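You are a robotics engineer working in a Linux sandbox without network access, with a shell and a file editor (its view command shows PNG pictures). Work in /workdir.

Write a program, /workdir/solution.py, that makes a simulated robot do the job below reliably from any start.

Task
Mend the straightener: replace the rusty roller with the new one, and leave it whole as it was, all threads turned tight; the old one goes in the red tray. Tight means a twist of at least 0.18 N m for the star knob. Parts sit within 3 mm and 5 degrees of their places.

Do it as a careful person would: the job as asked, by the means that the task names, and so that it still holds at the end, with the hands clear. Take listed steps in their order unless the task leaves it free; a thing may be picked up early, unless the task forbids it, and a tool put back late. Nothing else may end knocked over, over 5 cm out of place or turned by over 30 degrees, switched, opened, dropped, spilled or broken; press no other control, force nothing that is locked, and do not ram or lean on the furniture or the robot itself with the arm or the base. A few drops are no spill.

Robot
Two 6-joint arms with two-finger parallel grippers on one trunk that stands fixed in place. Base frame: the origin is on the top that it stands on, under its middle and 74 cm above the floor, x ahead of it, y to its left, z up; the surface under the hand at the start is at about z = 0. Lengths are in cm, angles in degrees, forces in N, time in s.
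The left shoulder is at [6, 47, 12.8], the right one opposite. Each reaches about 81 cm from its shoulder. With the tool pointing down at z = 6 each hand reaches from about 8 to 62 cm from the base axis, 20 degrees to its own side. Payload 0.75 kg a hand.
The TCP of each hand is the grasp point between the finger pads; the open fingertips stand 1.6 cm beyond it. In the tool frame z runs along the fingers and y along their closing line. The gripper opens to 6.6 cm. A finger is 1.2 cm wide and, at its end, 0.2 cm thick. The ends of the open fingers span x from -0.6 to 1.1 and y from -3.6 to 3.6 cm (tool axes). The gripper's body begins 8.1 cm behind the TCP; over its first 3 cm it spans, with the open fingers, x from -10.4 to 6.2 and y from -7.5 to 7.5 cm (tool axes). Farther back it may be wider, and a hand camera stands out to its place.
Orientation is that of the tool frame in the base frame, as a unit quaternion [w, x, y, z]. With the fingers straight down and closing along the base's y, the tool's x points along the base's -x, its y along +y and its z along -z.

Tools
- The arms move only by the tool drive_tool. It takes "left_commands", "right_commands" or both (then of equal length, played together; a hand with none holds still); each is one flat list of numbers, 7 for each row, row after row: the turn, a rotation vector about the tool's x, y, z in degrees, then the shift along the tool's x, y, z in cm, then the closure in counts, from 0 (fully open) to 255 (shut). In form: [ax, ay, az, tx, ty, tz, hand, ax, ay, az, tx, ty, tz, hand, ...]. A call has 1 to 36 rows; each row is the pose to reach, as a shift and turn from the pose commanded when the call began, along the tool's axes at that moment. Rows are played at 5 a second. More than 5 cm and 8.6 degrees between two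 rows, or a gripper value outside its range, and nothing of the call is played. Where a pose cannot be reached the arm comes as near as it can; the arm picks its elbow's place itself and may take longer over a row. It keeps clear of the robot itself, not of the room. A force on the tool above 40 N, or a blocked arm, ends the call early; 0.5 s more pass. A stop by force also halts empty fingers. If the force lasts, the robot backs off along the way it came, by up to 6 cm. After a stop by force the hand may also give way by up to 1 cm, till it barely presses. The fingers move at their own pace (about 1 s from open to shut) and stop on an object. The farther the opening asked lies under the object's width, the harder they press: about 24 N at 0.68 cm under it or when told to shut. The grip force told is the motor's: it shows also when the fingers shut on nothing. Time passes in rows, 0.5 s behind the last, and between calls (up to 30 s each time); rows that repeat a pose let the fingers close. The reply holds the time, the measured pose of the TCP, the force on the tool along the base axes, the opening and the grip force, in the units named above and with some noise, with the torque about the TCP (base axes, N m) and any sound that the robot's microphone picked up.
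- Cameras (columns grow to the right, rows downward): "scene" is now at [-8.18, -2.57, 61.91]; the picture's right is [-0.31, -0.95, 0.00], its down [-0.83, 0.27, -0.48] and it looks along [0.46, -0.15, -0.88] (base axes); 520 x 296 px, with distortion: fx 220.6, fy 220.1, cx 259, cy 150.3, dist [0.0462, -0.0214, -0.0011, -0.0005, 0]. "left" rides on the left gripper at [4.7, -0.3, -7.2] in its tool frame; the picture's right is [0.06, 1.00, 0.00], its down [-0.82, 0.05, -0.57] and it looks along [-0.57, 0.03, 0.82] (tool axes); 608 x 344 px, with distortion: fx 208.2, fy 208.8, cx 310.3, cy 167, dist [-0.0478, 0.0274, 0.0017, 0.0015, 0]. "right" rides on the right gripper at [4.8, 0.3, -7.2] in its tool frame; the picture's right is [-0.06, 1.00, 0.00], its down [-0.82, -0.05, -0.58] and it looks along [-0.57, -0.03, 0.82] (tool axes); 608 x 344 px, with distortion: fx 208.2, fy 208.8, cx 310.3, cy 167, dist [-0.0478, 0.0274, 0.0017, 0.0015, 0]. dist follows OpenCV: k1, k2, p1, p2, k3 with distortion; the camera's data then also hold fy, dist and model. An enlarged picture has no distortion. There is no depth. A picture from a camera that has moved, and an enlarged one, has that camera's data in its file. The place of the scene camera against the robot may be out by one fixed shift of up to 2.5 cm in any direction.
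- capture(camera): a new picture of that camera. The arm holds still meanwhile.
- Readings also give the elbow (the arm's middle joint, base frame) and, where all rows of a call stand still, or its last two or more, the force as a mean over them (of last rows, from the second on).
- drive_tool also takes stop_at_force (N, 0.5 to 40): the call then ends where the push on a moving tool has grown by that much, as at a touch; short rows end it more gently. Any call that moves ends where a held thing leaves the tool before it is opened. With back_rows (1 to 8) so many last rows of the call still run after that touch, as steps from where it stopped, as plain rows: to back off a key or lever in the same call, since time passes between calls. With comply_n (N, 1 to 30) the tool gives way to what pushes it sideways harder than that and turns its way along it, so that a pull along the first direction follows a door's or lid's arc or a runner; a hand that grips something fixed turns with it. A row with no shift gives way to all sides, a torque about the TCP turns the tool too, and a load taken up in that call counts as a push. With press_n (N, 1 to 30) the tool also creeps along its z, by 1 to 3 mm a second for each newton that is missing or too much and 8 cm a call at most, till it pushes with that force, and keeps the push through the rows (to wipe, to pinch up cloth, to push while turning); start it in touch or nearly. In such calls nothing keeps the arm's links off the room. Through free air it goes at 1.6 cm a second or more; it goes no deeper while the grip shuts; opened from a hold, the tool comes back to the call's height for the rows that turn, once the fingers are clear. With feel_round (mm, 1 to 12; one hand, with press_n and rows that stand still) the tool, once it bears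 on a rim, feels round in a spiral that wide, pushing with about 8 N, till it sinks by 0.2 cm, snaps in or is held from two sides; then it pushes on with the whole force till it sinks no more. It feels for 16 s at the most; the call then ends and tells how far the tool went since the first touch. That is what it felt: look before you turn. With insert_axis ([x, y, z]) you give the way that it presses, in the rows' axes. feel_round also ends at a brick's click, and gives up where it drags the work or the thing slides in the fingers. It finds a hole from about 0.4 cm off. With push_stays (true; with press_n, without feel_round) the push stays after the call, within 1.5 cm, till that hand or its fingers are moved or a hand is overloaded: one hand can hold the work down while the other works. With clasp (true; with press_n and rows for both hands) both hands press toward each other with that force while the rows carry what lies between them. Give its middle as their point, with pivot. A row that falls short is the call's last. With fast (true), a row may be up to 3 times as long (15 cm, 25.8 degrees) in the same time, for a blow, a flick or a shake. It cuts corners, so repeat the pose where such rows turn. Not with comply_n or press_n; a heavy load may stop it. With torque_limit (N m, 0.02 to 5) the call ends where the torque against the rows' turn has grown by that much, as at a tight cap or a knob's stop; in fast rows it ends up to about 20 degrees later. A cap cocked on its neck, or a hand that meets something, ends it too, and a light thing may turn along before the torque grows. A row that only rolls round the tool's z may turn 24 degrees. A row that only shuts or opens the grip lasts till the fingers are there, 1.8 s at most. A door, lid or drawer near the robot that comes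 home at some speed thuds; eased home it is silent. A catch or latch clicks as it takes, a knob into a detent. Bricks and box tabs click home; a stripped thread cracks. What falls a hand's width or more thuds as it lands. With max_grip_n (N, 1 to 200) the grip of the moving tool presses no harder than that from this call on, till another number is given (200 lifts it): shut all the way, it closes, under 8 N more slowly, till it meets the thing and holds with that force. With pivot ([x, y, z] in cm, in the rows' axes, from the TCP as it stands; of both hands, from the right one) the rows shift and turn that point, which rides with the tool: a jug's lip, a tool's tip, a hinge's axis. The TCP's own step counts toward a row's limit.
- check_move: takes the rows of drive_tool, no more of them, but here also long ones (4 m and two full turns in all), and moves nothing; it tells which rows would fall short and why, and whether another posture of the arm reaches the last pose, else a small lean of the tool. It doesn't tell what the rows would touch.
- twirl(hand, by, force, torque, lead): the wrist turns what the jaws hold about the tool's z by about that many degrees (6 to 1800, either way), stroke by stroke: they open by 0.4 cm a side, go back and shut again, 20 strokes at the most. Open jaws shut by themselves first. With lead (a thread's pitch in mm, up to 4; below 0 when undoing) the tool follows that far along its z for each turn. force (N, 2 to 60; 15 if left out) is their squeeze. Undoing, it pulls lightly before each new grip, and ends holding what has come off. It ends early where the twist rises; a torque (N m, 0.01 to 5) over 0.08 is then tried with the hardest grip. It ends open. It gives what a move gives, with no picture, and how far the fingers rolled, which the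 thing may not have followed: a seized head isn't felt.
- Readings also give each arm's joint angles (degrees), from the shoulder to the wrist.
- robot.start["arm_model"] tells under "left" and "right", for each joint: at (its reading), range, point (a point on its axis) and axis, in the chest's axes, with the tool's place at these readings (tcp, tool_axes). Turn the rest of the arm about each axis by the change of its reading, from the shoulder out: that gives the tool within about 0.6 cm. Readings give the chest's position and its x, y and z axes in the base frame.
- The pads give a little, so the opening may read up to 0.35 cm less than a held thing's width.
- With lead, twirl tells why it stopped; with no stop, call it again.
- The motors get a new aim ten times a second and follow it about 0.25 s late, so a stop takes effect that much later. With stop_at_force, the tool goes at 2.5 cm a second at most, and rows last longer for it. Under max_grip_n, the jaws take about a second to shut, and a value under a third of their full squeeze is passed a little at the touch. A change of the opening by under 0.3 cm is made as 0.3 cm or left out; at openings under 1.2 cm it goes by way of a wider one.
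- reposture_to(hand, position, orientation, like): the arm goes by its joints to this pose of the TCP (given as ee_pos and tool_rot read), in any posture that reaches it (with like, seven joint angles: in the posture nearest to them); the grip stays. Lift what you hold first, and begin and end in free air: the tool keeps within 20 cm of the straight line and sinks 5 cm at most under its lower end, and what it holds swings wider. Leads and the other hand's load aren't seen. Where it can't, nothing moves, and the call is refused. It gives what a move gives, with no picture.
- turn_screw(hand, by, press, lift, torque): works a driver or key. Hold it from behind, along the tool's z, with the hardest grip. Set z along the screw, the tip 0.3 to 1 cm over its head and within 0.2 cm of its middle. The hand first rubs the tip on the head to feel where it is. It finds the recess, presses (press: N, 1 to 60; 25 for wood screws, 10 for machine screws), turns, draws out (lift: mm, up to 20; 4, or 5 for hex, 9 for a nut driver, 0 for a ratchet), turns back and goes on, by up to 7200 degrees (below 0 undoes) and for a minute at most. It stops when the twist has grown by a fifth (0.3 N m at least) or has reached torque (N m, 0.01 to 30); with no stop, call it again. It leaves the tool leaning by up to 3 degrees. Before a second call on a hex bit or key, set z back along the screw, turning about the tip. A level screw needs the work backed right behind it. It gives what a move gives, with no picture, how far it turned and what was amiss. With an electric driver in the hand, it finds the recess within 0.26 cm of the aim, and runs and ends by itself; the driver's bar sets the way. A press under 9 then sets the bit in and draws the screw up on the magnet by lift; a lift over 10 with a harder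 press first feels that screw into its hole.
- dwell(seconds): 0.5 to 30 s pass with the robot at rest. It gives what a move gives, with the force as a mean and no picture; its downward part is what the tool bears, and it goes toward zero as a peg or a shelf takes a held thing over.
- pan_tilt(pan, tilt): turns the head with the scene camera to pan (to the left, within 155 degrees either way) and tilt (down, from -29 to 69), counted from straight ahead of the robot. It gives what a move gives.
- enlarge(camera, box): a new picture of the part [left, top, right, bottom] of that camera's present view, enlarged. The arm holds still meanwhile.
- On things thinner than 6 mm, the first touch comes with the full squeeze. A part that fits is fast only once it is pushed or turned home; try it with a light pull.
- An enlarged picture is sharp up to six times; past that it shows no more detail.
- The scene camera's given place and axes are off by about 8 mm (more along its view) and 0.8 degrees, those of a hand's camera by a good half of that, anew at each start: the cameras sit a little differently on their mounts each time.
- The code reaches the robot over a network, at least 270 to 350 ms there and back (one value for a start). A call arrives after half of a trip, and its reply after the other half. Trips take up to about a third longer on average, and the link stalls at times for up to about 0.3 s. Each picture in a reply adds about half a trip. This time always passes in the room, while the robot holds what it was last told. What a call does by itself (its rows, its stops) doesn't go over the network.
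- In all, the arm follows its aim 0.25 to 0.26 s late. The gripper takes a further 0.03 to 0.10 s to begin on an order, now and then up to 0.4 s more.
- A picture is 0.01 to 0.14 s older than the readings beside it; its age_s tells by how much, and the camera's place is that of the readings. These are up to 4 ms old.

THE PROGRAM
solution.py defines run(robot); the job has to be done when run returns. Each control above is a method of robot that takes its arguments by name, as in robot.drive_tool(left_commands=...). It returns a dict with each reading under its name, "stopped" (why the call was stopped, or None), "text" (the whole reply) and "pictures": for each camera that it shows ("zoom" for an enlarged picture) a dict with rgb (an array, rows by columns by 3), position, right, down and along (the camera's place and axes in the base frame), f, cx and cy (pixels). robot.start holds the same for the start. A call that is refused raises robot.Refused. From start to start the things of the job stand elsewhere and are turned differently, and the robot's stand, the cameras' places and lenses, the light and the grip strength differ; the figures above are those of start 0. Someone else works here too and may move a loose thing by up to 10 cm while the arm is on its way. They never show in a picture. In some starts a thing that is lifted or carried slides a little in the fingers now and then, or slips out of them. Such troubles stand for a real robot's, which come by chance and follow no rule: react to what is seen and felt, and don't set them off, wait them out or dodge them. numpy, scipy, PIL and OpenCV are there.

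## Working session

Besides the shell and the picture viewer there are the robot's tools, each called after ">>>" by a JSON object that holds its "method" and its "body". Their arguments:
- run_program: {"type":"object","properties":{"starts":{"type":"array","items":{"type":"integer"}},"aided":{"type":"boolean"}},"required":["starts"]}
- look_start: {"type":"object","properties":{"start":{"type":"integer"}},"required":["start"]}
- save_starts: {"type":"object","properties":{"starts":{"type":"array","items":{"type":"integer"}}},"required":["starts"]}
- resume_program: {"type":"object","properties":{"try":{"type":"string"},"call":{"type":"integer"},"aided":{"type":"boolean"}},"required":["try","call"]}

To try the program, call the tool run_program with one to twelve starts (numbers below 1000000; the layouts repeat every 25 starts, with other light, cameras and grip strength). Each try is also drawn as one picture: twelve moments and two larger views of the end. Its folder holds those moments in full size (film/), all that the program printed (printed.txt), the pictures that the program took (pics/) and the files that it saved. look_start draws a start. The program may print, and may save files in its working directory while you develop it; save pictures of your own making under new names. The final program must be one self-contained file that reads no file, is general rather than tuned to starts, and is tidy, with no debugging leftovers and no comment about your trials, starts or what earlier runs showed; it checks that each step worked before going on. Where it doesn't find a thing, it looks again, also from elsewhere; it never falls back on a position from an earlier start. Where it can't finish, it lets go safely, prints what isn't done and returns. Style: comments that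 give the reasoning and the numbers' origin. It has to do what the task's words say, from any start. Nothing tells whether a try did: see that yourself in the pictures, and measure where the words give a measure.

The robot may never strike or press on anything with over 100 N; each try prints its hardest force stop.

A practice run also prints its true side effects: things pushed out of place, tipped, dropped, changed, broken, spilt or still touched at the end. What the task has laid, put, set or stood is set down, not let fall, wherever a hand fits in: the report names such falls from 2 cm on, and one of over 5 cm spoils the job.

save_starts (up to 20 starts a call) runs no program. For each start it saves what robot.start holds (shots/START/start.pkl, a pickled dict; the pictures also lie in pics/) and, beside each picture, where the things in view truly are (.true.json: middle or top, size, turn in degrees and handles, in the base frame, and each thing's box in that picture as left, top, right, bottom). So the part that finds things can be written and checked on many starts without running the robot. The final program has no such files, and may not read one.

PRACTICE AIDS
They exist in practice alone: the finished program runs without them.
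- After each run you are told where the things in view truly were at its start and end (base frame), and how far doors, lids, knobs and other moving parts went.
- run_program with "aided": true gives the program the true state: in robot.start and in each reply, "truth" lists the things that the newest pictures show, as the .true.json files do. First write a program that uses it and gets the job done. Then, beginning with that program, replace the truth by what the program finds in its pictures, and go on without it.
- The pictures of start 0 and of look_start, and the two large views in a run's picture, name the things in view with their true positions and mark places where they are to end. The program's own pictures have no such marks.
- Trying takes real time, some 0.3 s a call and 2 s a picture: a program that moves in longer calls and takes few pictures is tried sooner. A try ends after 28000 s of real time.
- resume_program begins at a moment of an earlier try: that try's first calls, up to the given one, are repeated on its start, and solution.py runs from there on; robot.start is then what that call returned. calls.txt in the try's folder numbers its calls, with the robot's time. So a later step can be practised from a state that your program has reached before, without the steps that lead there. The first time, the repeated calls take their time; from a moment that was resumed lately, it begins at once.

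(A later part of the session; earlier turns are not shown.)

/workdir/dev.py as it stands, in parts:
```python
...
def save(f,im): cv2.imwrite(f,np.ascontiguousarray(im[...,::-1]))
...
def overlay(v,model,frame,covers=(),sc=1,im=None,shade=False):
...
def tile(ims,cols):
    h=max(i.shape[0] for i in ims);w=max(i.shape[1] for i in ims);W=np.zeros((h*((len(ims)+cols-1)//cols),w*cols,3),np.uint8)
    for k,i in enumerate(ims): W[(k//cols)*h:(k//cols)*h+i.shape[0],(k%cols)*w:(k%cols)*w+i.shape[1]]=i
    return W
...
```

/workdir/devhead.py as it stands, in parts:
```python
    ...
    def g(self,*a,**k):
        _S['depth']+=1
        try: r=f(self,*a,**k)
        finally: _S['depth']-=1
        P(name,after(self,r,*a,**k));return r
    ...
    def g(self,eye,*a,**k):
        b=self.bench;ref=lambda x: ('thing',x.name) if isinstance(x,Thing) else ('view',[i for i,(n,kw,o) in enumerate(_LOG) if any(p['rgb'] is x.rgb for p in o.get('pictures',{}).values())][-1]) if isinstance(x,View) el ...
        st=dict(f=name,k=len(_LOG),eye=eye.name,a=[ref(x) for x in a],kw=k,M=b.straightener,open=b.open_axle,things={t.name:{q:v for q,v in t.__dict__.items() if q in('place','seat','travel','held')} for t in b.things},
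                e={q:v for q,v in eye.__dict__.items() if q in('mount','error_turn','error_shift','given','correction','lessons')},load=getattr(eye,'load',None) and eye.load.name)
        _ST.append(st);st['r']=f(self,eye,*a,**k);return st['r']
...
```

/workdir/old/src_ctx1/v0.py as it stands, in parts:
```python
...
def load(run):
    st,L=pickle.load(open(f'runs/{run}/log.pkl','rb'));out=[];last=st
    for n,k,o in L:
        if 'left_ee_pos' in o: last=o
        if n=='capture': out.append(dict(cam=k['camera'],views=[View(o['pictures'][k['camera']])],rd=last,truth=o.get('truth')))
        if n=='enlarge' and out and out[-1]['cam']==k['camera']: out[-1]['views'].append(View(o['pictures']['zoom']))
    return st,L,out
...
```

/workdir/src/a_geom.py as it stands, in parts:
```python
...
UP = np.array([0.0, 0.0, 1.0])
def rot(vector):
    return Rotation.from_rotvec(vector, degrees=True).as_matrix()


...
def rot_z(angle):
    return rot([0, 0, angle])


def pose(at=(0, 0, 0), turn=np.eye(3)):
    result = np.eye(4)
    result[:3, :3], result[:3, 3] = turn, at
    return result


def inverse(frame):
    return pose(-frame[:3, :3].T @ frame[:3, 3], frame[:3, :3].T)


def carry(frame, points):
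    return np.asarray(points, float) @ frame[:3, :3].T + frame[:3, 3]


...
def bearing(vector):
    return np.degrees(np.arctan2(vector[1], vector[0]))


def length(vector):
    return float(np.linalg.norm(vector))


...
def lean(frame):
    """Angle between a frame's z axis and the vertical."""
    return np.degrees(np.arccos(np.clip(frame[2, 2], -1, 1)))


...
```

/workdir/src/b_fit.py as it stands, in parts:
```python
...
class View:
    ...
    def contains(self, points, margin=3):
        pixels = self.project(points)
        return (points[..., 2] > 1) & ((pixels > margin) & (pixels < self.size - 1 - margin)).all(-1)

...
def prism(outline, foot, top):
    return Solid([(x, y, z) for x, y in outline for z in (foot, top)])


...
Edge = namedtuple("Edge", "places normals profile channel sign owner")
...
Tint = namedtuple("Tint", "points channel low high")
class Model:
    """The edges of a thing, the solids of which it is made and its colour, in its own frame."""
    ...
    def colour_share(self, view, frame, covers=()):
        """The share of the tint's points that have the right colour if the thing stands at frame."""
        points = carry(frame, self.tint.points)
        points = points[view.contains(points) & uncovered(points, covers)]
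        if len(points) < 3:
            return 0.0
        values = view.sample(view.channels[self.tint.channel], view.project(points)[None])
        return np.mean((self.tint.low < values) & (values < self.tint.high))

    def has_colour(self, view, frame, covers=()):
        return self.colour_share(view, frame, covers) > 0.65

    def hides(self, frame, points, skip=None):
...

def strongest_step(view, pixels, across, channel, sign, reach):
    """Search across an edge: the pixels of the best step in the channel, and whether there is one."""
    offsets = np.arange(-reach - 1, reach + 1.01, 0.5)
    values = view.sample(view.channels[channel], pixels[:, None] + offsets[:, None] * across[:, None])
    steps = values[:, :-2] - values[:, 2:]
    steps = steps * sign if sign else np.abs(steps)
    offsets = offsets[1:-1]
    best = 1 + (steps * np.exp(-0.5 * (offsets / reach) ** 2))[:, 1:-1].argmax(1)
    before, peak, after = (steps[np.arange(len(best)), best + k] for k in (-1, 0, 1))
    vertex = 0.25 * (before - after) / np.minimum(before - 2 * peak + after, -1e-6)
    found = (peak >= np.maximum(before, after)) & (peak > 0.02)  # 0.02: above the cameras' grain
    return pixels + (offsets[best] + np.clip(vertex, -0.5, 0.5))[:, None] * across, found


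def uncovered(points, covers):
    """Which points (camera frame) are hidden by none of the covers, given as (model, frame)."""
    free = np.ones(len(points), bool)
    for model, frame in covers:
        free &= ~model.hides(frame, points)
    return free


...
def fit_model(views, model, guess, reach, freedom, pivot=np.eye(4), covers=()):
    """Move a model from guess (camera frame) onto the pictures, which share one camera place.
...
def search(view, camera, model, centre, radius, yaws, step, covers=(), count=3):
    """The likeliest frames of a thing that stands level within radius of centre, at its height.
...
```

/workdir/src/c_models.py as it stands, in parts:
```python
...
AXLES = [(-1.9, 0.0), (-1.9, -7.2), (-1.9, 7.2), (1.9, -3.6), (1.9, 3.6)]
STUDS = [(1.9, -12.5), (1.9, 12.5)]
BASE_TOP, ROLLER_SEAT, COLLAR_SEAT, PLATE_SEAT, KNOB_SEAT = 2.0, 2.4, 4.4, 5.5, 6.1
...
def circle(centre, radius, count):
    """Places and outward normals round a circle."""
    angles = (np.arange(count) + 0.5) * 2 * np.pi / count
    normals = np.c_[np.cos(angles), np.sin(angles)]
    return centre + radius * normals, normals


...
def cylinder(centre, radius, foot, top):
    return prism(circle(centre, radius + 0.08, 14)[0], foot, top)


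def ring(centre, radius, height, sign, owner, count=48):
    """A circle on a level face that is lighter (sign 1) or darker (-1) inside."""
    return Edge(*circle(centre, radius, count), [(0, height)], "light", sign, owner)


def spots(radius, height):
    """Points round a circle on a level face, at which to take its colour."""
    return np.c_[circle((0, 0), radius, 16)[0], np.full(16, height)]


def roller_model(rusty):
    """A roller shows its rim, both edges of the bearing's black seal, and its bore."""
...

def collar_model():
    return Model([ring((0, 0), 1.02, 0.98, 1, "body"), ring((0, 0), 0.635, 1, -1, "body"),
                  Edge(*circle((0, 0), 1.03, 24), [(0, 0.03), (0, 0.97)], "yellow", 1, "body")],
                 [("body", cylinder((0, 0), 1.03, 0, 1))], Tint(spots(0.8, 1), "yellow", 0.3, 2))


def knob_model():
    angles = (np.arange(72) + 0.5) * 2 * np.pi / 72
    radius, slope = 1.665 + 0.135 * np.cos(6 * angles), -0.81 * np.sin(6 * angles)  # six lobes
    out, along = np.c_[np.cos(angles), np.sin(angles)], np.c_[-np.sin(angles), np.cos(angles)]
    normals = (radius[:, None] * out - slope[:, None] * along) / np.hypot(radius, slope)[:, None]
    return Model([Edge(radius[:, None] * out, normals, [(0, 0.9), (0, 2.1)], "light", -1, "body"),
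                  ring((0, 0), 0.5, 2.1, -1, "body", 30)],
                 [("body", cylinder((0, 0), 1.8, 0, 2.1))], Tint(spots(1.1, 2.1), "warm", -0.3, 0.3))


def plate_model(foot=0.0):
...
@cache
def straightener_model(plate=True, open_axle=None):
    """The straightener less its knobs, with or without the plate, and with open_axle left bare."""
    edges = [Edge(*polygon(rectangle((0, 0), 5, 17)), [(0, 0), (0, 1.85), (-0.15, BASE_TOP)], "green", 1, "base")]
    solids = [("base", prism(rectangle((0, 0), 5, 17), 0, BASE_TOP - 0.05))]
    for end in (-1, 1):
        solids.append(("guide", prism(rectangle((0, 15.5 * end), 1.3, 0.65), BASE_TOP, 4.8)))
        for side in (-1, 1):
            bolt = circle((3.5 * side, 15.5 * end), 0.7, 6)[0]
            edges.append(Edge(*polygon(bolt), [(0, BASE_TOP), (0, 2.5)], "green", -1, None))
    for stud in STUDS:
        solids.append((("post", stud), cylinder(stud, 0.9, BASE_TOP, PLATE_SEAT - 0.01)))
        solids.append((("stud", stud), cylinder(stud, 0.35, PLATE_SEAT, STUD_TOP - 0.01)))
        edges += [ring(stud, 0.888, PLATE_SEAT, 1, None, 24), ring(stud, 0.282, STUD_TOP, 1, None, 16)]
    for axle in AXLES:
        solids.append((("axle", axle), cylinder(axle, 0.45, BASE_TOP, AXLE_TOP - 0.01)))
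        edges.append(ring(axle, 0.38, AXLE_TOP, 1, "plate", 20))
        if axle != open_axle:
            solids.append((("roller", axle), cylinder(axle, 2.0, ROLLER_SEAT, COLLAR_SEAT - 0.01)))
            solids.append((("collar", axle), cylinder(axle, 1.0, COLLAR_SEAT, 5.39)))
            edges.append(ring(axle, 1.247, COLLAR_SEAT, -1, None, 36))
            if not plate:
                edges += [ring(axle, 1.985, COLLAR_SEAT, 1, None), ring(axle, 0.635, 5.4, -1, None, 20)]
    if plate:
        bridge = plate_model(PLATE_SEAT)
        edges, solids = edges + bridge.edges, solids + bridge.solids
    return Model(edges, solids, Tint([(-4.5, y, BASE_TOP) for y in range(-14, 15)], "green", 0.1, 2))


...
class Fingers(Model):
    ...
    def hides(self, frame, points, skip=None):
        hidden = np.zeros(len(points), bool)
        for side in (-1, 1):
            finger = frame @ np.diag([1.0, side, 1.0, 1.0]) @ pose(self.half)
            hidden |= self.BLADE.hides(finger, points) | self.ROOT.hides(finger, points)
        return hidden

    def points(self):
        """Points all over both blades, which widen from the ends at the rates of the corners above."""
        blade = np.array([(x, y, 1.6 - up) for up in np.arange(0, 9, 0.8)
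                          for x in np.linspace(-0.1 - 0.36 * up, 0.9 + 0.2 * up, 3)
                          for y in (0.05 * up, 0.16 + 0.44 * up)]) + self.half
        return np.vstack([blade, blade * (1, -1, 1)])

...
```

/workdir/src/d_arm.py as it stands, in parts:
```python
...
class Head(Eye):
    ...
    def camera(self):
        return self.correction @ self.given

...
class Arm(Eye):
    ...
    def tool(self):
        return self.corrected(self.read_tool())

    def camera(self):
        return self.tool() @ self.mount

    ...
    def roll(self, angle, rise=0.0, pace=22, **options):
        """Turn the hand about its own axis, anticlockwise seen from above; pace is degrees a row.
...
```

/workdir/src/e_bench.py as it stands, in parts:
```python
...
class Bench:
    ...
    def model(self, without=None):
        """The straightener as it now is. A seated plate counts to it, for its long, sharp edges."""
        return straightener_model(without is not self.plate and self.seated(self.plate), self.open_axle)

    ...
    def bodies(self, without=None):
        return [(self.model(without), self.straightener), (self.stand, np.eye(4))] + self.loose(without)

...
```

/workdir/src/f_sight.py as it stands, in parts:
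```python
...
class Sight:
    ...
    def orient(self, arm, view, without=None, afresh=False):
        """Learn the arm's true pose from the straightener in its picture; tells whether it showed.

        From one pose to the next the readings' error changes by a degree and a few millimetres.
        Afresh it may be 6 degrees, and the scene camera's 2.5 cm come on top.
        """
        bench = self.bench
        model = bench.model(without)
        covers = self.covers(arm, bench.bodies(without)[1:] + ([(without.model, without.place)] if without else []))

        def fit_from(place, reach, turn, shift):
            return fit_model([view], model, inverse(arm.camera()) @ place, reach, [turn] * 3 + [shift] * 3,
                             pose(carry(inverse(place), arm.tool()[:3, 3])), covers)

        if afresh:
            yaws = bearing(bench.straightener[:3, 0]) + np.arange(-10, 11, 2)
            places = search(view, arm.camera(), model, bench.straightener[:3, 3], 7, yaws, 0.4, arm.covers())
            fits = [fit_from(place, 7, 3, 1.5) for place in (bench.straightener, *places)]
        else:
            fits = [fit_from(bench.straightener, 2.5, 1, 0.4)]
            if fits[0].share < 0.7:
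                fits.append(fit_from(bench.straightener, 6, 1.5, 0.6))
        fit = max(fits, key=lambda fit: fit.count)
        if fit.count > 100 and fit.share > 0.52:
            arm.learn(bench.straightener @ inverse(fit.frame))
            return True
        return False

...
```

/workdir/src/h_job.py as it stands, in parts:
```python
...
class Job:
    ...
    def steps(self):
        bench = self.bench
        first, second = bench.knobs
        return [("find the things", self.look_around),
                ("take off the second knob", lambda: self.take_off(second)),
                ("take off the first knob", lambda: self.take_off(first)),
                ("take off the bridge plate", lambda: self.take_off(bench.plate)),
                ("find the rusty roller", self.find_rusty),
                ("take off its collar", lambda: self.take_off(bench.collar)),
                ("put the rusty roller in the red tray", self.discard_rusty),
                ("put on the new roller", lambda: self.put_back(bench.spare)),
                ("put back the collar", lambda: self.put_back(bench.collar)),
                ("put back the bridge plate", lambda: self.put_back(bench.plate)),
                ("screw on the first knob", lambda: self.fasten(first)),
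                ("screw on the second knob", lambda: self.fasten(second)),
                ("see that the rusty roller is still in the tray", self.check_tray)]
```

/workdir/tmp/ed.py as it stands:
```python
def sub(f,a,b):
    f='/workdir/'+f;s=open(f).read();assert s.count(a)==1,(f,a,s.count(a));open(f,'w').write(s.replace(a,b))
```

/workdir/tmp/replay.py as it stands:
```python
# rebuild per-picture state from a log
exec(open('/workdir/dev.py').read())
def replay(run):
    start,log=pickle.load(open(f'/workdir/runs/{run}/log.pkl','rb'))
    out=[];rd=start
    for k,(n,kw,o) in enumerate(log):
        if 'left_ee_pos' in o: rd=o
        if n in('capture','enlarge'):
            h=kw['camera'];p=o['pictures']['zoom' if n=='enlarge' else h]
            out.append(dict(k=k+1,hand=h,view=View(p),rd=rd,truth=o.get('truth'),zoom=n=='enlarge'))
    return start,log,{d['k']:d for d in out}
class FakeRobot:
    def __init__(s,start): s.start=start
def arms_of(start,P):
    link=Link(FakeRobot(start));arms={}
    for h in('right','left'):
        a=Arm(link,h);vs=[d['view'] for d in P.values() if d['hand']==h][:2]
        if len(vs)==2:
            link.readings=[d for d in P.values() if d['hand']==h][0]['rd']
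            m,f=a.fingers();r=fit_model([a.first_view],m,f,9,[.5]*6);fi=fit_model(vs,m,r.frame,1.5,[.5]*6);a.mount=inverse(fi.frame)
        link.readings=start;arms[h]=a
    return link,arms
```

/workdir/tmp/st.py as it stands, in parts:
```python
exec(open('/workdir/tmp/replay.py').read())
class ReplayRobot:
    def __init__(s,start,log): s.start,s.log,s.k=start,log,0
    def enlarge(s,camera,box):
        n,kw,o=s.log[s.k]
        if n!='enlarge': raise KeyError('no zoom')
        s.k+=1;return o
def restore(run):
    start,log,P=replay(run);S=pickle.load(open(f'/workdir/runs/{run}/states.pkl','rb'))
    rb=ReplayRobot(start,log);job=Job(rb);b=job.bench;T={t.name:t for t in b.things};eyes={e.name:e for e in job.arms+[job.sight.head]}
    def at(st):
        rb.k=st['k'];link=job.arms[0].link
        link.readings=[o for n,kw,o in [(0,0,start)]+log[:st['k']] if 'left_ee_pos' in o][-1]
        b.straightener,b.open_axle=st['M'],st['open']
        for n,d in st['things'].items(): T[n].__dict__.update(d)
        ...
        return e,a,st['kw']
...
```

```bash
cd /workdir && grep -v "^ \|Traceback" runs/015_start63/trace.txt | cut -c1-200; cat > tmp/c7.py <<'E'
exec(open('/workdir/tmp/st.py').read())
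job,S,at,P=restore('015_start63');b=job.bench;ims=[]
for st in S:
    if st['f']=='orient':
        e,a,kw=at(st);model=b.model();view=a[0]
        covers=job.sight.covers(e,b.bodies()[1:]);yaws = bearing(b.straightener[:3, 0]) + np.arange(-10, 11, 2)
        places = search(view, e.camera(), model, b.straightener[:3, 3], 7, yaws, 0.4, e.covers())
        fits=[fit_model([view],model,inverse(e.camera())@pl,7,[3]*3+[1.5]*3,pose(carry(inverse(pl),e.tool()[:3,3])),covers) for pl in (b.straightener,*places)]
        print([(f.count,round(f.share,2)) for f in fits],[p[:3,3] for p in places],e.mount[:3,3])
        ims.append(overlay(view,model,max(fits,key=lambda f:f.count).frame,covers))
save('tmp/o.png',tile(ims,2))
E
python3 tmp/c7.py
```

```text
[3 1s] spot scene leaflet True [40.15 -2.4   0.02] r[ 0.01  0.01 -2.88] rel [25.02  0.39  0.02] r[ 0.01  0.01 -3.33] true [([39.2, -4.8, 13.3], -93.0, 0)]
[3 1s] spot scene red tray True [16.29 28.3   0.  ] r[-0.   -0.   -0.29] rel [ 1.4  31.27  0.  ] r[-0.   -0.   -0.74] true [([15.0, 26.0, 0.4], -90.0, None)]
[4 1s] spot scene new roller True [  2.15 -13.09  -0.05] r[ 0.01  0.02 -0.01] rel [-13.07 -10.01  -0.05] r[ 0.01  0.02 -0.46] true [([1.0, -14.9, 1.0], 154.0, 0)]
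[7 21s] calibrate left True
[8 26s] follow right miss[-0.69 -0.11 -0.34  0.04  0.03  0.24] [ 33.96 -47.04  21.76] h0.3 lean[-0.12  0.69] F[ 6.1 -0.2  2.3] M[-0.03  0.04 -0.08] w6.61
[9 30s] follow left miss[-0.31  0.18 -0.65  0.   -0.16  0.1 ] [16.94  9.69 15.9 ] h-97.5 lean[0.18 0.31] F[ 2.8 -7.1  0.7] M[0.04 0.03 0.08] w6.61
[10 30s] orient left False turn[0. 0. 0.] shift[0. 0. 0.]
[11 35s] follow left miss[-0.32 -0.03  0.94  0.08 -0.11  0.09] [16.86  9.64 19.91] h-79.1 lean[-0.03  0.32] F[-1.   0.1 -3.7] M[-0.05 -0.07 -0.08] w6.61
[12 35s] orient left False turn[0. 0. 0.] shift[0. 0. 0.]
[13 41s] follow left miss[ 0.12 -0.2  -0.29  0.1   0.02 -0.05] [16.84  9.51 14.05] h-117.9 lean[-0.2  -0.12] F[-0.7 -0.3  3. ] M[ 0.06 -0.02  0.09] w6.61
[14 41s] orient left False turn[0. 0. 0.] shift[0. 0. 0.]
[15 44s] follow left miss[-0.16  0.01 -0.16 -0.13  0.    0.2 ] [17.07  9.53 23.8 ] h-98.0 lean[0.01 0.16] F[-1.3  5.2 -3.3] M[-0.07  0.01 -0.08] w6.61
[16 44s] orient left False turn[0. 0. 0.] shift[0. 0. 0.]
<run_path>.Trouble: the left hand's camera does not make out the straightener

[(292, np.float64(0.37)), (49, np.float64(0.07)), (62, np.float64(0.09))] [array([21.54, -5.38,  0.  ]), array([21.14, -9.78,  0.  ])] [ 5.02 -0.26 -7.67]
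[(217, np.float64(0.3)), (77, np.float64(0.1)), (94, np.float64(0.12))] [array([21.14, -6.18,  0.  ]), array([21.14, -3.38,  0.  ])] [ 5.02 -0.26 -7.67]
[(86, np.float64(0.11))] [] [ 5.02 -0.26 -7.67]
[(332, np.float64(0.39)), (107, np.float64(0.14)), (108, np.float64(0.13))] [array([21.14, -6.58,  0.  ]), array([21.14,  0.22,  0.  ])] [ 5.02 -0.26 -7.67]
```

View /workdir/tmp/o.png

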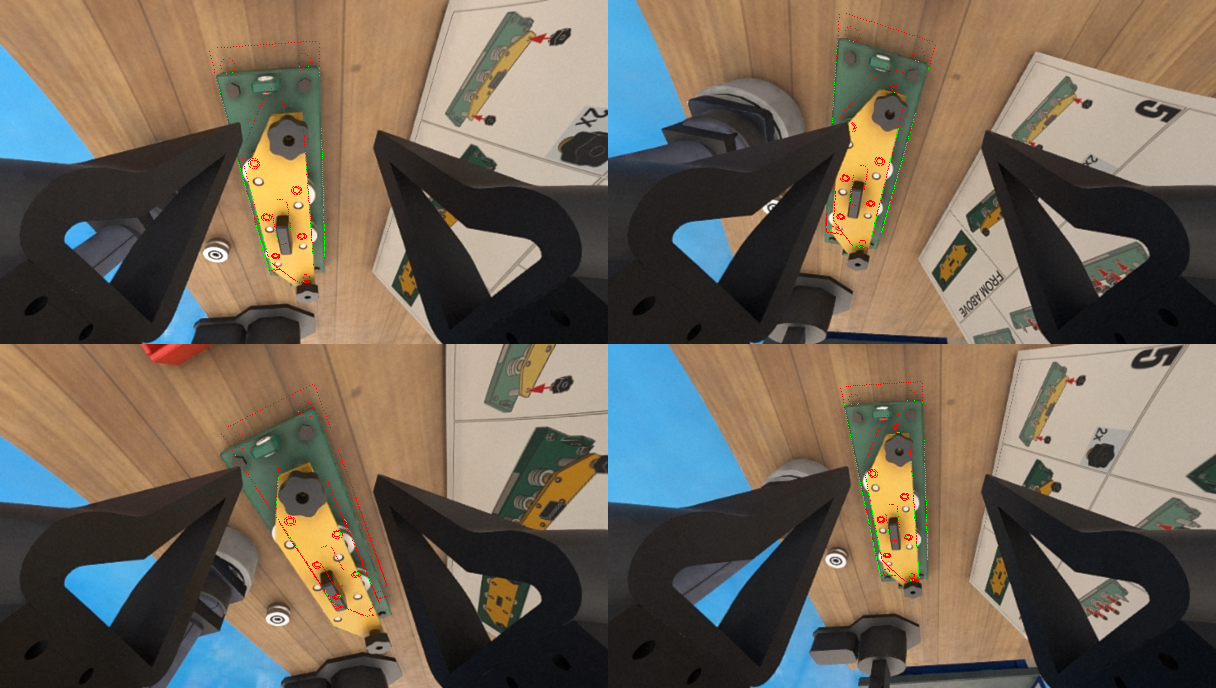

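```bash
cd /workdir && python3 - <<'E'
exec(open('/workdir/tmp/ed.py').read())
sub('src/b_fit.py',"points = points[view.contains(points) & uncovered(points, covers)]","points = points[view.contains(points) & uncovered(points, [(self, frame), *covers])]")
sub('src/c_models.py','Tint([(-4.5, y, BASE_TOP) for y in range(-14, 15)], "green", 0.1, 2)','Tint([(x, y, BASE_TOP) for x in (-4.4, 4.4) for y in range(-14, 15)], "green", 0.1, 2)')
E
python3 tmp/c7.py; cat > tmp/c8.py <<'E'
exec(open('/workdir/tmp/st.py').read())
for run in sorted(glob.glob('runs/01[345]_start*'))[int(sys.argv[1])::2]:
  job,S,at,P=restore(run[5:]);b=job.bench
  for st in S:
    if st['f']=='orient' and st['kw']:
        e,a,kw=at(st);model=b.model();view=a[0]
        covers=job.sight.covers(e,b.bodies()[1:]);yaws = bearing(b.straightener[:3, 0]) + np.arange(-10, 11, 2)
        places = search(view, e.camera(), model, b.straightener[:3, 3], 7, yaws, 0.4, e.covers())
        fits=[fit_model([view],model,inverse(e.camera())@pl,7,[3]*3+[1.5]*3,pose(carry(inverse(pl),e.tool()[:3,3])),covers) for pl in (b.straightener,*places)]
        print(run[-2:]+e.name[0],[float(round(f.share,1)) for f in fits],end='; ')
E
(python3 tmp/c8.py 0 & python3 tmp/c8.py 1; wait)
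```

```text
[(292, np.float64(0.37)), (551, np.float64(0.69)), (49, np.float64(0.07)), (62, np.float64(0.09))] [array([12.74, -5.38,  0.  ]), array([21.54, -5.38,  0.  ]), array([21.14, -9.78,  0.  ])] [ 5.02 -0.26 -7.67]
[(217, np.float64(0.3)), (474, np.float64(0.68)), (77, np.float64(0.1)), (94, np.float64(0.12))] [array([12.34, -5.78,  0.  ]), array([21.14, -6.18,  0.  ]), array([21.14, -3.38,  0.  ])] [ 5.02 -0.26 -7.67]
[(86, np.float64(0.11)), (520, np.float64(0.72)), (524, np.float64(0.73)), (279, np.float64(0.38))] [array([12.74, -5.78,  0.  ]), array([12.34, -8.98,  0.  ]), array([12.74,  0.62,  0.  ])] [ 5.02 -0.26 -7.67]
[(332, np.float64(0.39)), (593, np.float64(0.69))] [array([12.34, -5.78,  0.  ])] [ 5.02 -0.26 -7.67]
37l [0.7, 0.7, 0.2, 0.1]; 37r [0.7, 0.7]; 40l [0.5, 0.7]; 40l [0.7, 0.7]; 40r [0.8, 0.8, 0.1, 0.1]; 42l [0.7, 0.7]; 42r [0.7, 0.7]; 44l [0.7, 0.7, 0.5]; 44r [0.8, 0.7]; 46l [0.7]; 46r [0.8, 0.8]; 48l [0.7, 0.7, 0.3]; 48r [0.8, 0.8]; 50l [0.7, 0.7, 0.4]; 50r [0.7, 0.8]; 52r [0.7, 0.7, 0.4, 0.2]; 52l [0.8, 0.8, 0.4]; 54l [0.7, 0.7]; 54r [0.8, 0.8]; 56l [0.7, 0.4]; 56r [0.7, 0.7]; 58l [0.7, 0.7, 0.4, 0.1]; 60l [0.4]; 60l [0.4, 0.6]; 60r [0.8, 0.8]; 62l [0.7, 0.7]; 62r [0.7, 0.7]; 64l [0.7, 0.7, 0.4]; 64r [0.8, 0.8]; 66l [0.7]; 66r [0.7, 0.7]; 68l [0.8, 0.8]; 68r [0.7, 0.7]; 39l [0.5, 0.7, 0.2]; 39r [0.6, 0.6]; 41l [0.7, 0.7]; 41r [0.8, 0.8]; 43l [0.6, 0.6]; 43r [0.8, 0.8]; 45l [0.4, 0.7, 0.4, 0.3]; 45r [0.7, 0.7]; 47l [0.7, 0.7, 0.1, 0.1]; 47r [0.7, 0.7]; 49l [0.8, 0.8]; 49r [0.8, 0.7]; 51l [0.4, 0.7, 0.4]; 51l [0.4, 0.7, 0.4]; 51l [0.4, 0.7, 0.3, 0.4]; 51l [0.7, 0.7]; 51r [0.6, 0.6]; 53l [0.7, 0.7, 0.4]; 53r [0.7, 0.7]; 55r [0.4, 0.6]; 55r [0.7, 0.6]; 55l [0.8, 0.8, 0.4]; 57l [0.7, 0.7]; 59l [0.8, 0.8, 0.3, 0.1]; 59r [0.8, 0.8]; 61l [0.4, 0.7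, 0.3, 0.1]; 61l [0.3, 0.7, 0.2]; 61r [0.7, 0.7]; 63l [0.4, 0.7, 0.1, 0.1]; 63l [0.3, 0.7, 0.1, 0.1]; 63l [0.1, 0.7, 0.7, 0.4]; 63l [0.4, 0.7]; 65l [0.2, 0.8, 0.1]; 65l [0.7, 0.7]; 65r [0.8, 0.8, 0.1]; 67l [0.8, 0.8]; 67r [0.7, 0.7]; 69l [0.4, 0.6, 0.4, 0.4]; 69r [0.7, 0.7]; 
```

```bash
cd /workdir && python3 - <<'E'
exec(open('/workdir/tmp/ed.py').read())
sub('src/f_sight.py','''            fits = [fit_from(place, 7, 3, 1.5) for place in (bench.straightener, *places)]''','''            places += [bench.straightener @ pose((0, along, 0)) for along in (-2.5, 0, 2.5)]
            fits = [fit_from(place, 7, 3, 1.5) for place in places]''')
E
cat > tmp/d1.py <<'E'
exec(open('/workdir/tmp/replay.py').read())
ims=[]
for s in (62,64,65,69):
    start,log,P=replay(f'015_start{s}');D=pickle.load(open(f'runs/015_start{s}/drops.pkl','rb'))
    for d in D:
        if d[1] is None or d[0]=='bridge plate': continue
        name,t,k0,k,arm,cam,mount,DD,guess=d
        if t['tilt']<10: continue
        im=P[k+1]['view'].rgb[:,132:476].copy();im=cv2.resize(im,(230,230),interpolation=cv2.INTER_AREA);cv2.putText(im,f"{s} {name[:8]} {t['tilt']} {k}",(2,12),0,.45,(0,255,255));ims.append(im)
save('tmp/o.png',tile(ims,6))
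E
python3 tmp/d1.py
```

```text
(no output)
```

View /workdir/tmp/o.png

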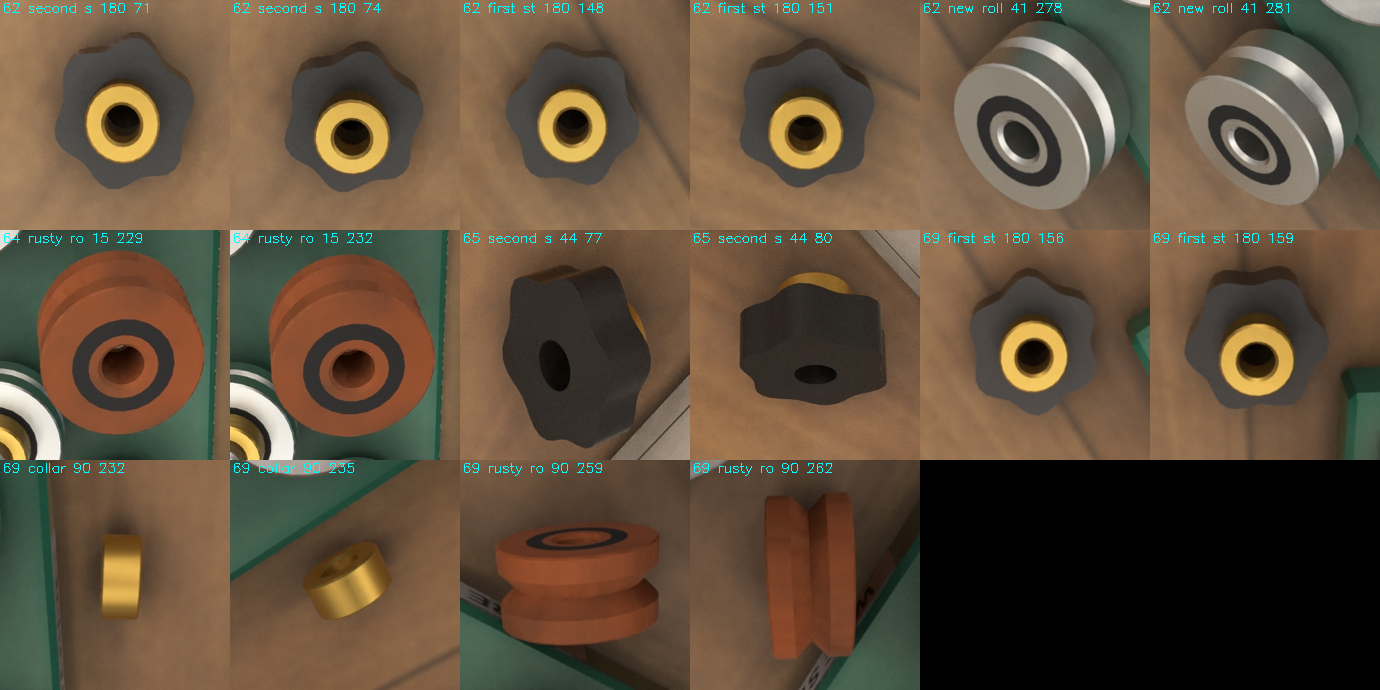

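```bash
cd /workdir && mkdir -p old/v14 && cp src/* old/v14/ && python3 - <<'E'
exec(open('/workdir/tmp/ed.py').read())
sub('src/b_fit.py','''        return self.colour_share(view, frame, covers) > 0.65
''','''        return self.tint is None or self.colour_share(view, frame, covers) > 0.65
''')
sub('src/b_fit.py','''def strongest_step(''','''class Shape(Model):
    """A model that holds from every side, less finely: each edge is the skyline of a prism."""

    def marks(self, frame):
        eye = inverse(frame)[:3, 3]
        for places, normals, profile, channel, sign, owner in self.edges:
            foot, top = profile[0][1], profile[-1][1]
            places, normals = (np.c_[values, np.zeros(len(values))] for values in (places, normals))
            front, along = ((eye - places) * normals).sum(1) > 0, np.cross(UP, normals)
            flanks = front != np.roll(front, 1)
            lines = [(front != (eye[2] > top), top, along, normals + UP),
                     (front != (eye[2] < foot), foot, along, normals - UP)]
            lines += [(flanks, height, 0 * along + UP, normals) for height in np.arange(foot + 0.1, top, 0.2)]
            points, tangents, outward = np.hstack([np.array([places + height * UP, tangent, out])[:, use]
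                                                   for use, height, tangent, out in lines])
            shown = ~self.hides(frame, carry(frame, points), owner)
            yield points[shown], tangents[shown], outward[shown], channel, sign


def strongest_step(''')
sub('src/c_models.py','''def knob_model():
    angles = (np.arange(72) + 0.5) * 2 * np.pi / 72
    radius, slope = 1.665 + 0.135 * np.cos(6 * angles), -0.81 * np.sin(6 * angles)  # six lobes
    out, along = np.c_[np.cos(angles), np.sin(angles)], np.c_[-np.sin(angles), np.cos(angles)]
    normals = (radius[:, None] * out - slope[:, None] * along) / np.hypot(radius, slope)[:, None]
    return Model([Edge(radius[:, None] * out, normals, [(0, 0.9), (0, 2.1)], "light", -1, "body"),
                  ring((0, 0), 0.5, 2.1, -1, "body", 30)],
                 [("body", cylinder((0, 0), 1.8, 0, 2.1))], Tint(spots(1.1, 2.1), "warm", -0.3, 0.3))
''','''def collar_shape():
    return Shape([Edge(*circle((0, 0), 1.03, 48), [(0, 0), (0, 1)], "yellow", 1, "body")]
                 + [ring((0, 0), 0.635, face, -1, None, 24) for face in (0, 1)], collar_model().solids)


def knob_model():
    angles = (np.arange(72) + 0.5) * 2 * np.pi / 72
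    radius, slope = 1.665 + 0.135 * np.cos(6 * angles), -0.81 * np.sin(6 * angles)  # six lobes
    out, along = np.c_[np.cos(angles), np.sin(angles)], np.c_[-np.sin(angles), np.cos(angles)]
    normals = (radius[:, None] * out - slope[:, None] * along) / np.hypot(radius, slope)[:, None]
    return Model([Edge(radius[:, None] * out, normals, [(0, 0.9), (0, 2.1)], "light", -1, "body"),
                  ring((0, 0), 0.5, 2.1, -1, "body", 30)],
                 [("body", cylinder((0, 0), 1.8, 0, 2.1))], Tint(spots(1.1, 2.1), "warm", -0.3, 0.3))


def knob_shape():
    """Below its head a knob has a brass hub."""
    return Shape([knob_model().edges[0], Edge(*circle((0, 0), 0.8, 30), [(0, 0), (0, 0.9)], "yellow", 1, "hub"),
                  ring((0, 0), 0.5, 2.1, -1, None, 20), ring((0, 0), 0.45, 0, -1, None, 20)],
                 [("body", cylinder((0, 0), 1.65, 0.9, 2.1)), ("hub", cylinder((0, 0), 0.75, 0, 0.9))])
''')
sub('src/c_models.py','''def collar_model():''','''def roller_shape(rusty):
    rings = [ring((0, 0), radius, face, sign, None, 24) for radius, sign in ((1.247, -1), (0.845, 1)) for face in (0, 2)]
    return Shape([Edge(*circle((0, 0), 2.0, 64), [(0, 0), (0, 2)], "green" if rusty else "warm", -1, "body")] + rings,
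                 roller_model(rusty).solids)


def collar_model():''')
sub('src/c_models.py','''@cache
def straightener_model''','''def plate_shape():
    holes = [ring(pin, 0.55, face, -1, None, 12) for pin in AXLES + STUDS for face in (0, 0.6)]
    return Shape(plate_model().edges[:3] + holes, plate_model().solids)


@cache
def straightener_model''')
E
cat > tmp/d2.py <<'E'
exec(open('/workdir/tmp/replay.py').read())
import time
SH={'knob':(knob_shape(),1.05),'collar':(collar_shape(),.5),'rusty':(roller_shape(True),1),'new':(roller_shape(False),1)}
def attitudes(sym):
    out=[]
    for tilt,n in ((0,1),(45,8),(90,12),(135,8),(180,1)):
        if sym and tilt>90: break
        for a in np.arange(n)*360/n:
            if sym and tilt==90 and a>=180: continue
            for spin in ((0,) if sym else (0,30)): out.append(rot_z(a)@rot([0,tilt,0])@rot_z(spin))
    return out
ims=[];rng=np.random.default_rng(0)
for s in (62,64,65,69):
    start,log,P=replay(f'015_start{s}');D=pickle.load(open(f'runs/015_start{s}/drops.pkl','rb'))
    for d in D:
        if d[1] is None or d[0]=='bridge plate': continue
        name,t,k0,k,arm,cam,mount,DD,guess=d
        key=[q for q in SH if q in name][0];m,h=SH[key];v=P[k+1]['view'];c=carry(DD,t['centre'])
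        if s in(64,65) and key=='knob' and t['tilt']<5: continue
        c0=c+rng.normal(0,[.25,.25,.6]);t0=time.time()
        reach=np.degrees(.6/length(c0-cam[:3,3]))
        fits=[fit_model([v],m,inverse(cam)@pose(c0,A)@pose((0,0,-h)),reach,[20,20,20,1,1,1],pose((0,0,h))) for A in attitudes(key!='knob')]
        sc=lambda f:f.count*(2-1/max(f.share,.01))
        fits.sort(key=lambda f:-sc(f));f=fits[0];W=cam@f.frame
        other=[g for g in fits if abs((cam@g.frame)[:3,2]@W[:3,2])<.94 or (key=='knob' and (cam@g.frame)[:3,2]@W[:3,2]<0)]
        print(s,name[:10],t['tilt'],'->',round(lean(W)),carry(W,(0,0,h))-c,f.count,round(f.share,2),'next',[(g.count,round(g.share,2),round(lean(cam@g.frame))) for g in other[:1]],round(time.time()-t0,1))
        im=overlay(v,m,f.frame)[:,132:476].copy();ims.append(cv2.resize(im,(200,200),interpolation=cv2.INTER_AREA))
save('tmp/o.png',tile(ims,8))
E
python3 tmp/d2.py | sed 's/np.float64//g'
```

```text
62 second sta 180 -> 179 [0.06 0.15 0.16] 75 0.53 next [(50, (0.43), 7)] 2.0
62 second sta 180 -> 178 [ 0.18 -0.03  0.15] 90 0.63 next [(49, (0.42), 15)] 2.3
62 first star 180 -> 11 [ 0.06 -0.12 -0.99] 52 0.45 next [(37, (0.36), 41)] 1.9
62 first star 180 -> 0 [ 0.05 -0.02 -0.85] 79 0.68 next [(90, (0.58), 178)] 1.8
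62 collar 0 -> 25 [-0.03  0.17 -0.64] 27 0.33 next [(15, (0.18), 53)] 0.4
62 collar 0 -> 1 [-0.02  0.01  0.17] 64 0.78 next [(32, (0.39), 37)] 0.3
62 rusty roll 0 -> 0 [-0.03 -0.02  0.07] 122 0.92 next [(51, (0.39), 28)] 0.5
62 rusty roll 0 -> 0 [-0.01  0.01  0.12] 104 0.79 next [(41, (0.31), 34)] 0.5
62 new roller 41 -> 42 [-0.04  0.11 -0.2 ] 75 0.57 next [(25, (0.19), 33)] 0.5
62 new roller 41 -> 42 [-0.01  0.13 -0.02] 69 0.52 next [(8, (0.1), 96)] 0.5
64 collar 0 -> 1 [-0.01 -0.    0.12] 73 0.89 next [(43, (0.52), 22)] 0.3
64 collar 0 -> 1 [-0.    0.03  0.15] 73 0.89 next [(38, (0.46), 27)] 0.3
64 rusty roll 15 -> 14 [-0.04 -0.    0.  ] 101 0.77 next [(39, (0.3), 39)] 0.5
64 rusty roll 15 -> 15 [-0.04  0.04  0.01] 99 0.75 next [(22, (0.17), 48)] 0.5
64 new roller 0 -> 8 [0.05 0.15 0.03] 92 0.7 next [(24, (0.18), 37)] 0.5
64 new roller 0 -> 6 [-0.11  0.17  1.49] 27 0.22 next [(20, (0.15), 30)] 0.5
65 second sta 44 -> 45 [0.17 0.11 0.43] 107 0.88 next [(24, (0.2), 49)] 1.9
65 second sta 44 -> 135 [ 0.02 -0.23  1.32] 67 0.48 next [(25, (0.21), 85)] 1.9
65 new roller 0 -> 10 [-0.19 -0.28  0.04] 86 0.65 next [(15, (0.19), 91)] 0.5
65 new roller 0 -> 4 [-0.2  -0.45 -0.24] 64 0.48 next [(9, (0.12), 90)] 0.5
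69 first star 180 -> 179 [ 0.05 -0.11  0.22] 63 0.41 next [(43, (0.34), 30)] 1.8
69 first star 180 -> 1 [ 0.27 -0.24 -0.47] 54 0.47 next [(63, (0.44), 178)] 1.8
69 collar 90 -> 90 [-0.1   0.01 -0.12] 48 0.59 next [(17, (0.21), 83)] 0.3
69 collar 90 -> 90 [-0.08  0.04  0.02] 41 0.5 next [(13, (0.16), 57)] 0.3
69 rusty roll 90 -> 90 [0.06 0.07 0.01] 94 0.71 next [(20, (0.15), 56)] 0.5
69 rusty roll 90 -> 92 [0.05 0.04 0.1 ] 34 0.44 next [(17, (0.13), 88)] 0.5
69 new roller 0 -> 11 [-0.19  0.08  0.03] 81 0.61 next [(27, (0.2), 45)] 0.5
69 new roller 0 -> 3 [-0.31  0.15 -0.1 ] 45 0.34 next [(38, (0.29), 44)] 0.4
```

```bash
cd /workdir && ls && wc -l src/* && cat build.sh && cat e.py && cat devhead.py
```

```text
__pycache__
build.sh
dev.py
devhead.py
drop.py
e.py
e2.py
layouts.txt
old
pics
runs
sheet.py
shots
solution.py
src
start0
tmp
  104 src/a_geom.py
  268 src/b_fit.py
  223 src/c_models.py
  310 src/d_arm.py
  185 src/e_bench.py
  140 src/f_sight.py
  231 src/g_hands.py
  206 src/h_job.py
 1667 total
#!/bin/bash
# build.sh [experiment file]
cd /workdir
if [ -n "$1" ]; then cat src/[a-j]_*.py devhead.py $1 > solution.py; else cat src/[a-z]_*.py > solution.py; fi
python3 -m py_compile solution.py

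def run(robot):
    job=Job(robot)
    try:
        for name,f in job.steps():
            P('=====',name);f()
        P('ALL DONE');print('ALL DONE')
    except Exception as e:
        P(_tb.format_exc());print('FAILED',name,repr(e))
    _dump(robot)


import pickle as _pk, traceback as _tb
np.set_printoptions(precision=2,suppress=True,linewidth=200)
_LOG=[];_S={'t':0,'truth':[],'depth':0}
_call=Link.call
def extra(o): return [l for l in o['text'].split('\n') if not l.startswith(('left','right','chest','head','time'))]
def _logged(self,name,**k):
    o=_call(self,name,**k);_LOG.append((name,k,o))
    if 'time' in o: _S['t']=o['time']
    if o.get('truth'): _S['truth']=o['truth']
    if name not in('capture','enlarge'):
        e=[l for l in extra(o) if l.strip()]
        if o.get('stopped') or any('sound' in l.lower() or 'heard' in l.lower() or 'short' in l.lower() for l in e): P('!!',o.get('stopped'),e)
    return o
Link.call=_logged
_TF=open('trace.txt','w')
def P(*a): print(f"[{len(_LOG)} {_S['t']:.0f}s]"+' '*_S['depth'],*a,flush=True,file=_TF)
def _dump(robot): _pk.dump((robot.start,_LOG),open('log.pkl','wb'))
def tru(name,near=None):
    name='star knob' if 'knob' in name else name
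    c=[t for t in _S['truth'] if t['name']==name]
    if near is not None and len(c)>1: c=[min(c,key=lambda t:length(np.array(t.get('centre',t.get('top')))[:2]-near[:2]))]
    return [(t.get('centre',t.get('top')),t['yaw'],t.get('tilt')) for t in c]
def fp(T): return None if T is None else f"{T[:3,3]} r{rot_vector(T[:3,:3])}"
def ft(a): T=a.tool();return f"{T[:3,3]} h{heading_of(T):.1f} lean{np.degrees(T[:2,2])} F{np.array(a.reading('contact_force'))} M{np.array(a.reading('wrist_torque'))} w{a.reading('grip_width')}"
def fh(p): return f"{p.held[:3,3]} axis{np.degrees(p.held[:2,2])} yaw{bearing(p.held[:3,0]):.1f}"
def trace(cls,name,after):
    f=getattr(cls,name)
    def g(self,*a,**k):
        _S['depth']+=1
        try: r=f(self,*a,**k)
        finally: _S['depth']-=1
        P(name,after(self,r,*a,**k));return r
    setattr(cls,name,g)
def _rel(s,p): return None if p.place is None else (inverse(s.bench.straightener)@p.place)
trace(Sight,'orient',lambda s,r,arm,*a,**k:f"{arm.name} {r} turn{arm.error_turn} shift{arm.error_shift}")
trace(Sight,'spot',lambda s,r,eye,th,*a,**k:f"{eye.name} {th.name} {r} {fp(th.place)} rel {fp(_rel(s,th))} true {tru(th.name,None if th.place is None else th.place[:3,3])}")
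trace(Sight,'inspect',lambda s,r,arm,*a,**k:f"{arm.load.name} {r} held {fh(arm.load)} rel {fp(inverse(s.bench.straightener)@arm.tool()@arm.load.held)} true {tru(arm.load.name,arm.tool()[:3,3])}")
trace(Arm,'settle',lambda s,r,goal,point=(0,0,0),**k:f"miss{s.miss(goal,point)} {ft(s)}")
trace(Arm,'calibrate',lambda s,r:f"{s.name} {r}")
trace(Hands,'follow',lambda s,r,arm,goal,*a:f"{arm.name} miss{arm.miss(goal)} {ft(arm)}")
trace(Hands,'clasp',lambda s,r,arm,p:f"{p.name} {ft(arm)}")
trace(Hands,'lower',lambda s,r,arm,goal,b:f"miss{arm.miss(goal)} {ft(arm)}")
trace(Hands,'release',lambda s,r,arm,p:f"{p.name} at {fp(p.place)}")
trace(Threads,'comes_off',lambda s,r,arm:f"{r} {ft(arm)}")
trace(Arm,'roll',lambda s,r,angle,*a,**k:f"{angle:.0f} {r} {ft(s)}")
_mv=Arm.move
def _move(self,*g,**k):
    r=_mv(self,*g,**k)
    if k.get('touching'): P('  touch',r,f"miss{self.miss(g[-1])} {ft(self)}")
    return r
Arm.move=_move
_ST=[]
def _snap(cls,name):
    f=getattr(cls,name)
    def g(self,eye,*a,**k):
        b=self.bench;ref=lambda x: ('thing',x.name) if isinstance(x,Thing) else ('view',[i for i,(n,kw,o) in enumerate(_LOG) if any(p['rgb'] is x.rgb for p in o.get('pictures',{}).values())][-1]) if isinstance(x,View) else x
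        st=dict(f=name,k=len(_LOG),eye=eye.name,a=[ref(x) for x in a],kw=k,M=b.straightener,open=b.open_axle,things={t.name:{q:v for q,v in t.__dict__.items() if q in('place','seat','travel','held')} for t in b.things},
                e={q:v for q,v in eye.__dict__.items() if q in('mount','error_turn','error_shift','given','correction','lessons')},load=getattr(eye,'load',None) and eye.load.name)
        _ST.append(st);st['r']=f(self,eye,*a,**k);return st['r']
    setattr(cls,name,g)
for _n in('orient','spot','inspect','find_rusty'): _snap(Sight,_n)
def _dump(robot):
    _pk.dump((robot.start,_LOG),open('log.pkl','wb'));_pk.dump(_ST,open('states.pkl','wb'))
trace(Threads,'tighten',lambda s,r,arm,k,h,u,f:f"{r} undone {u} friction {f:.2f}")
```

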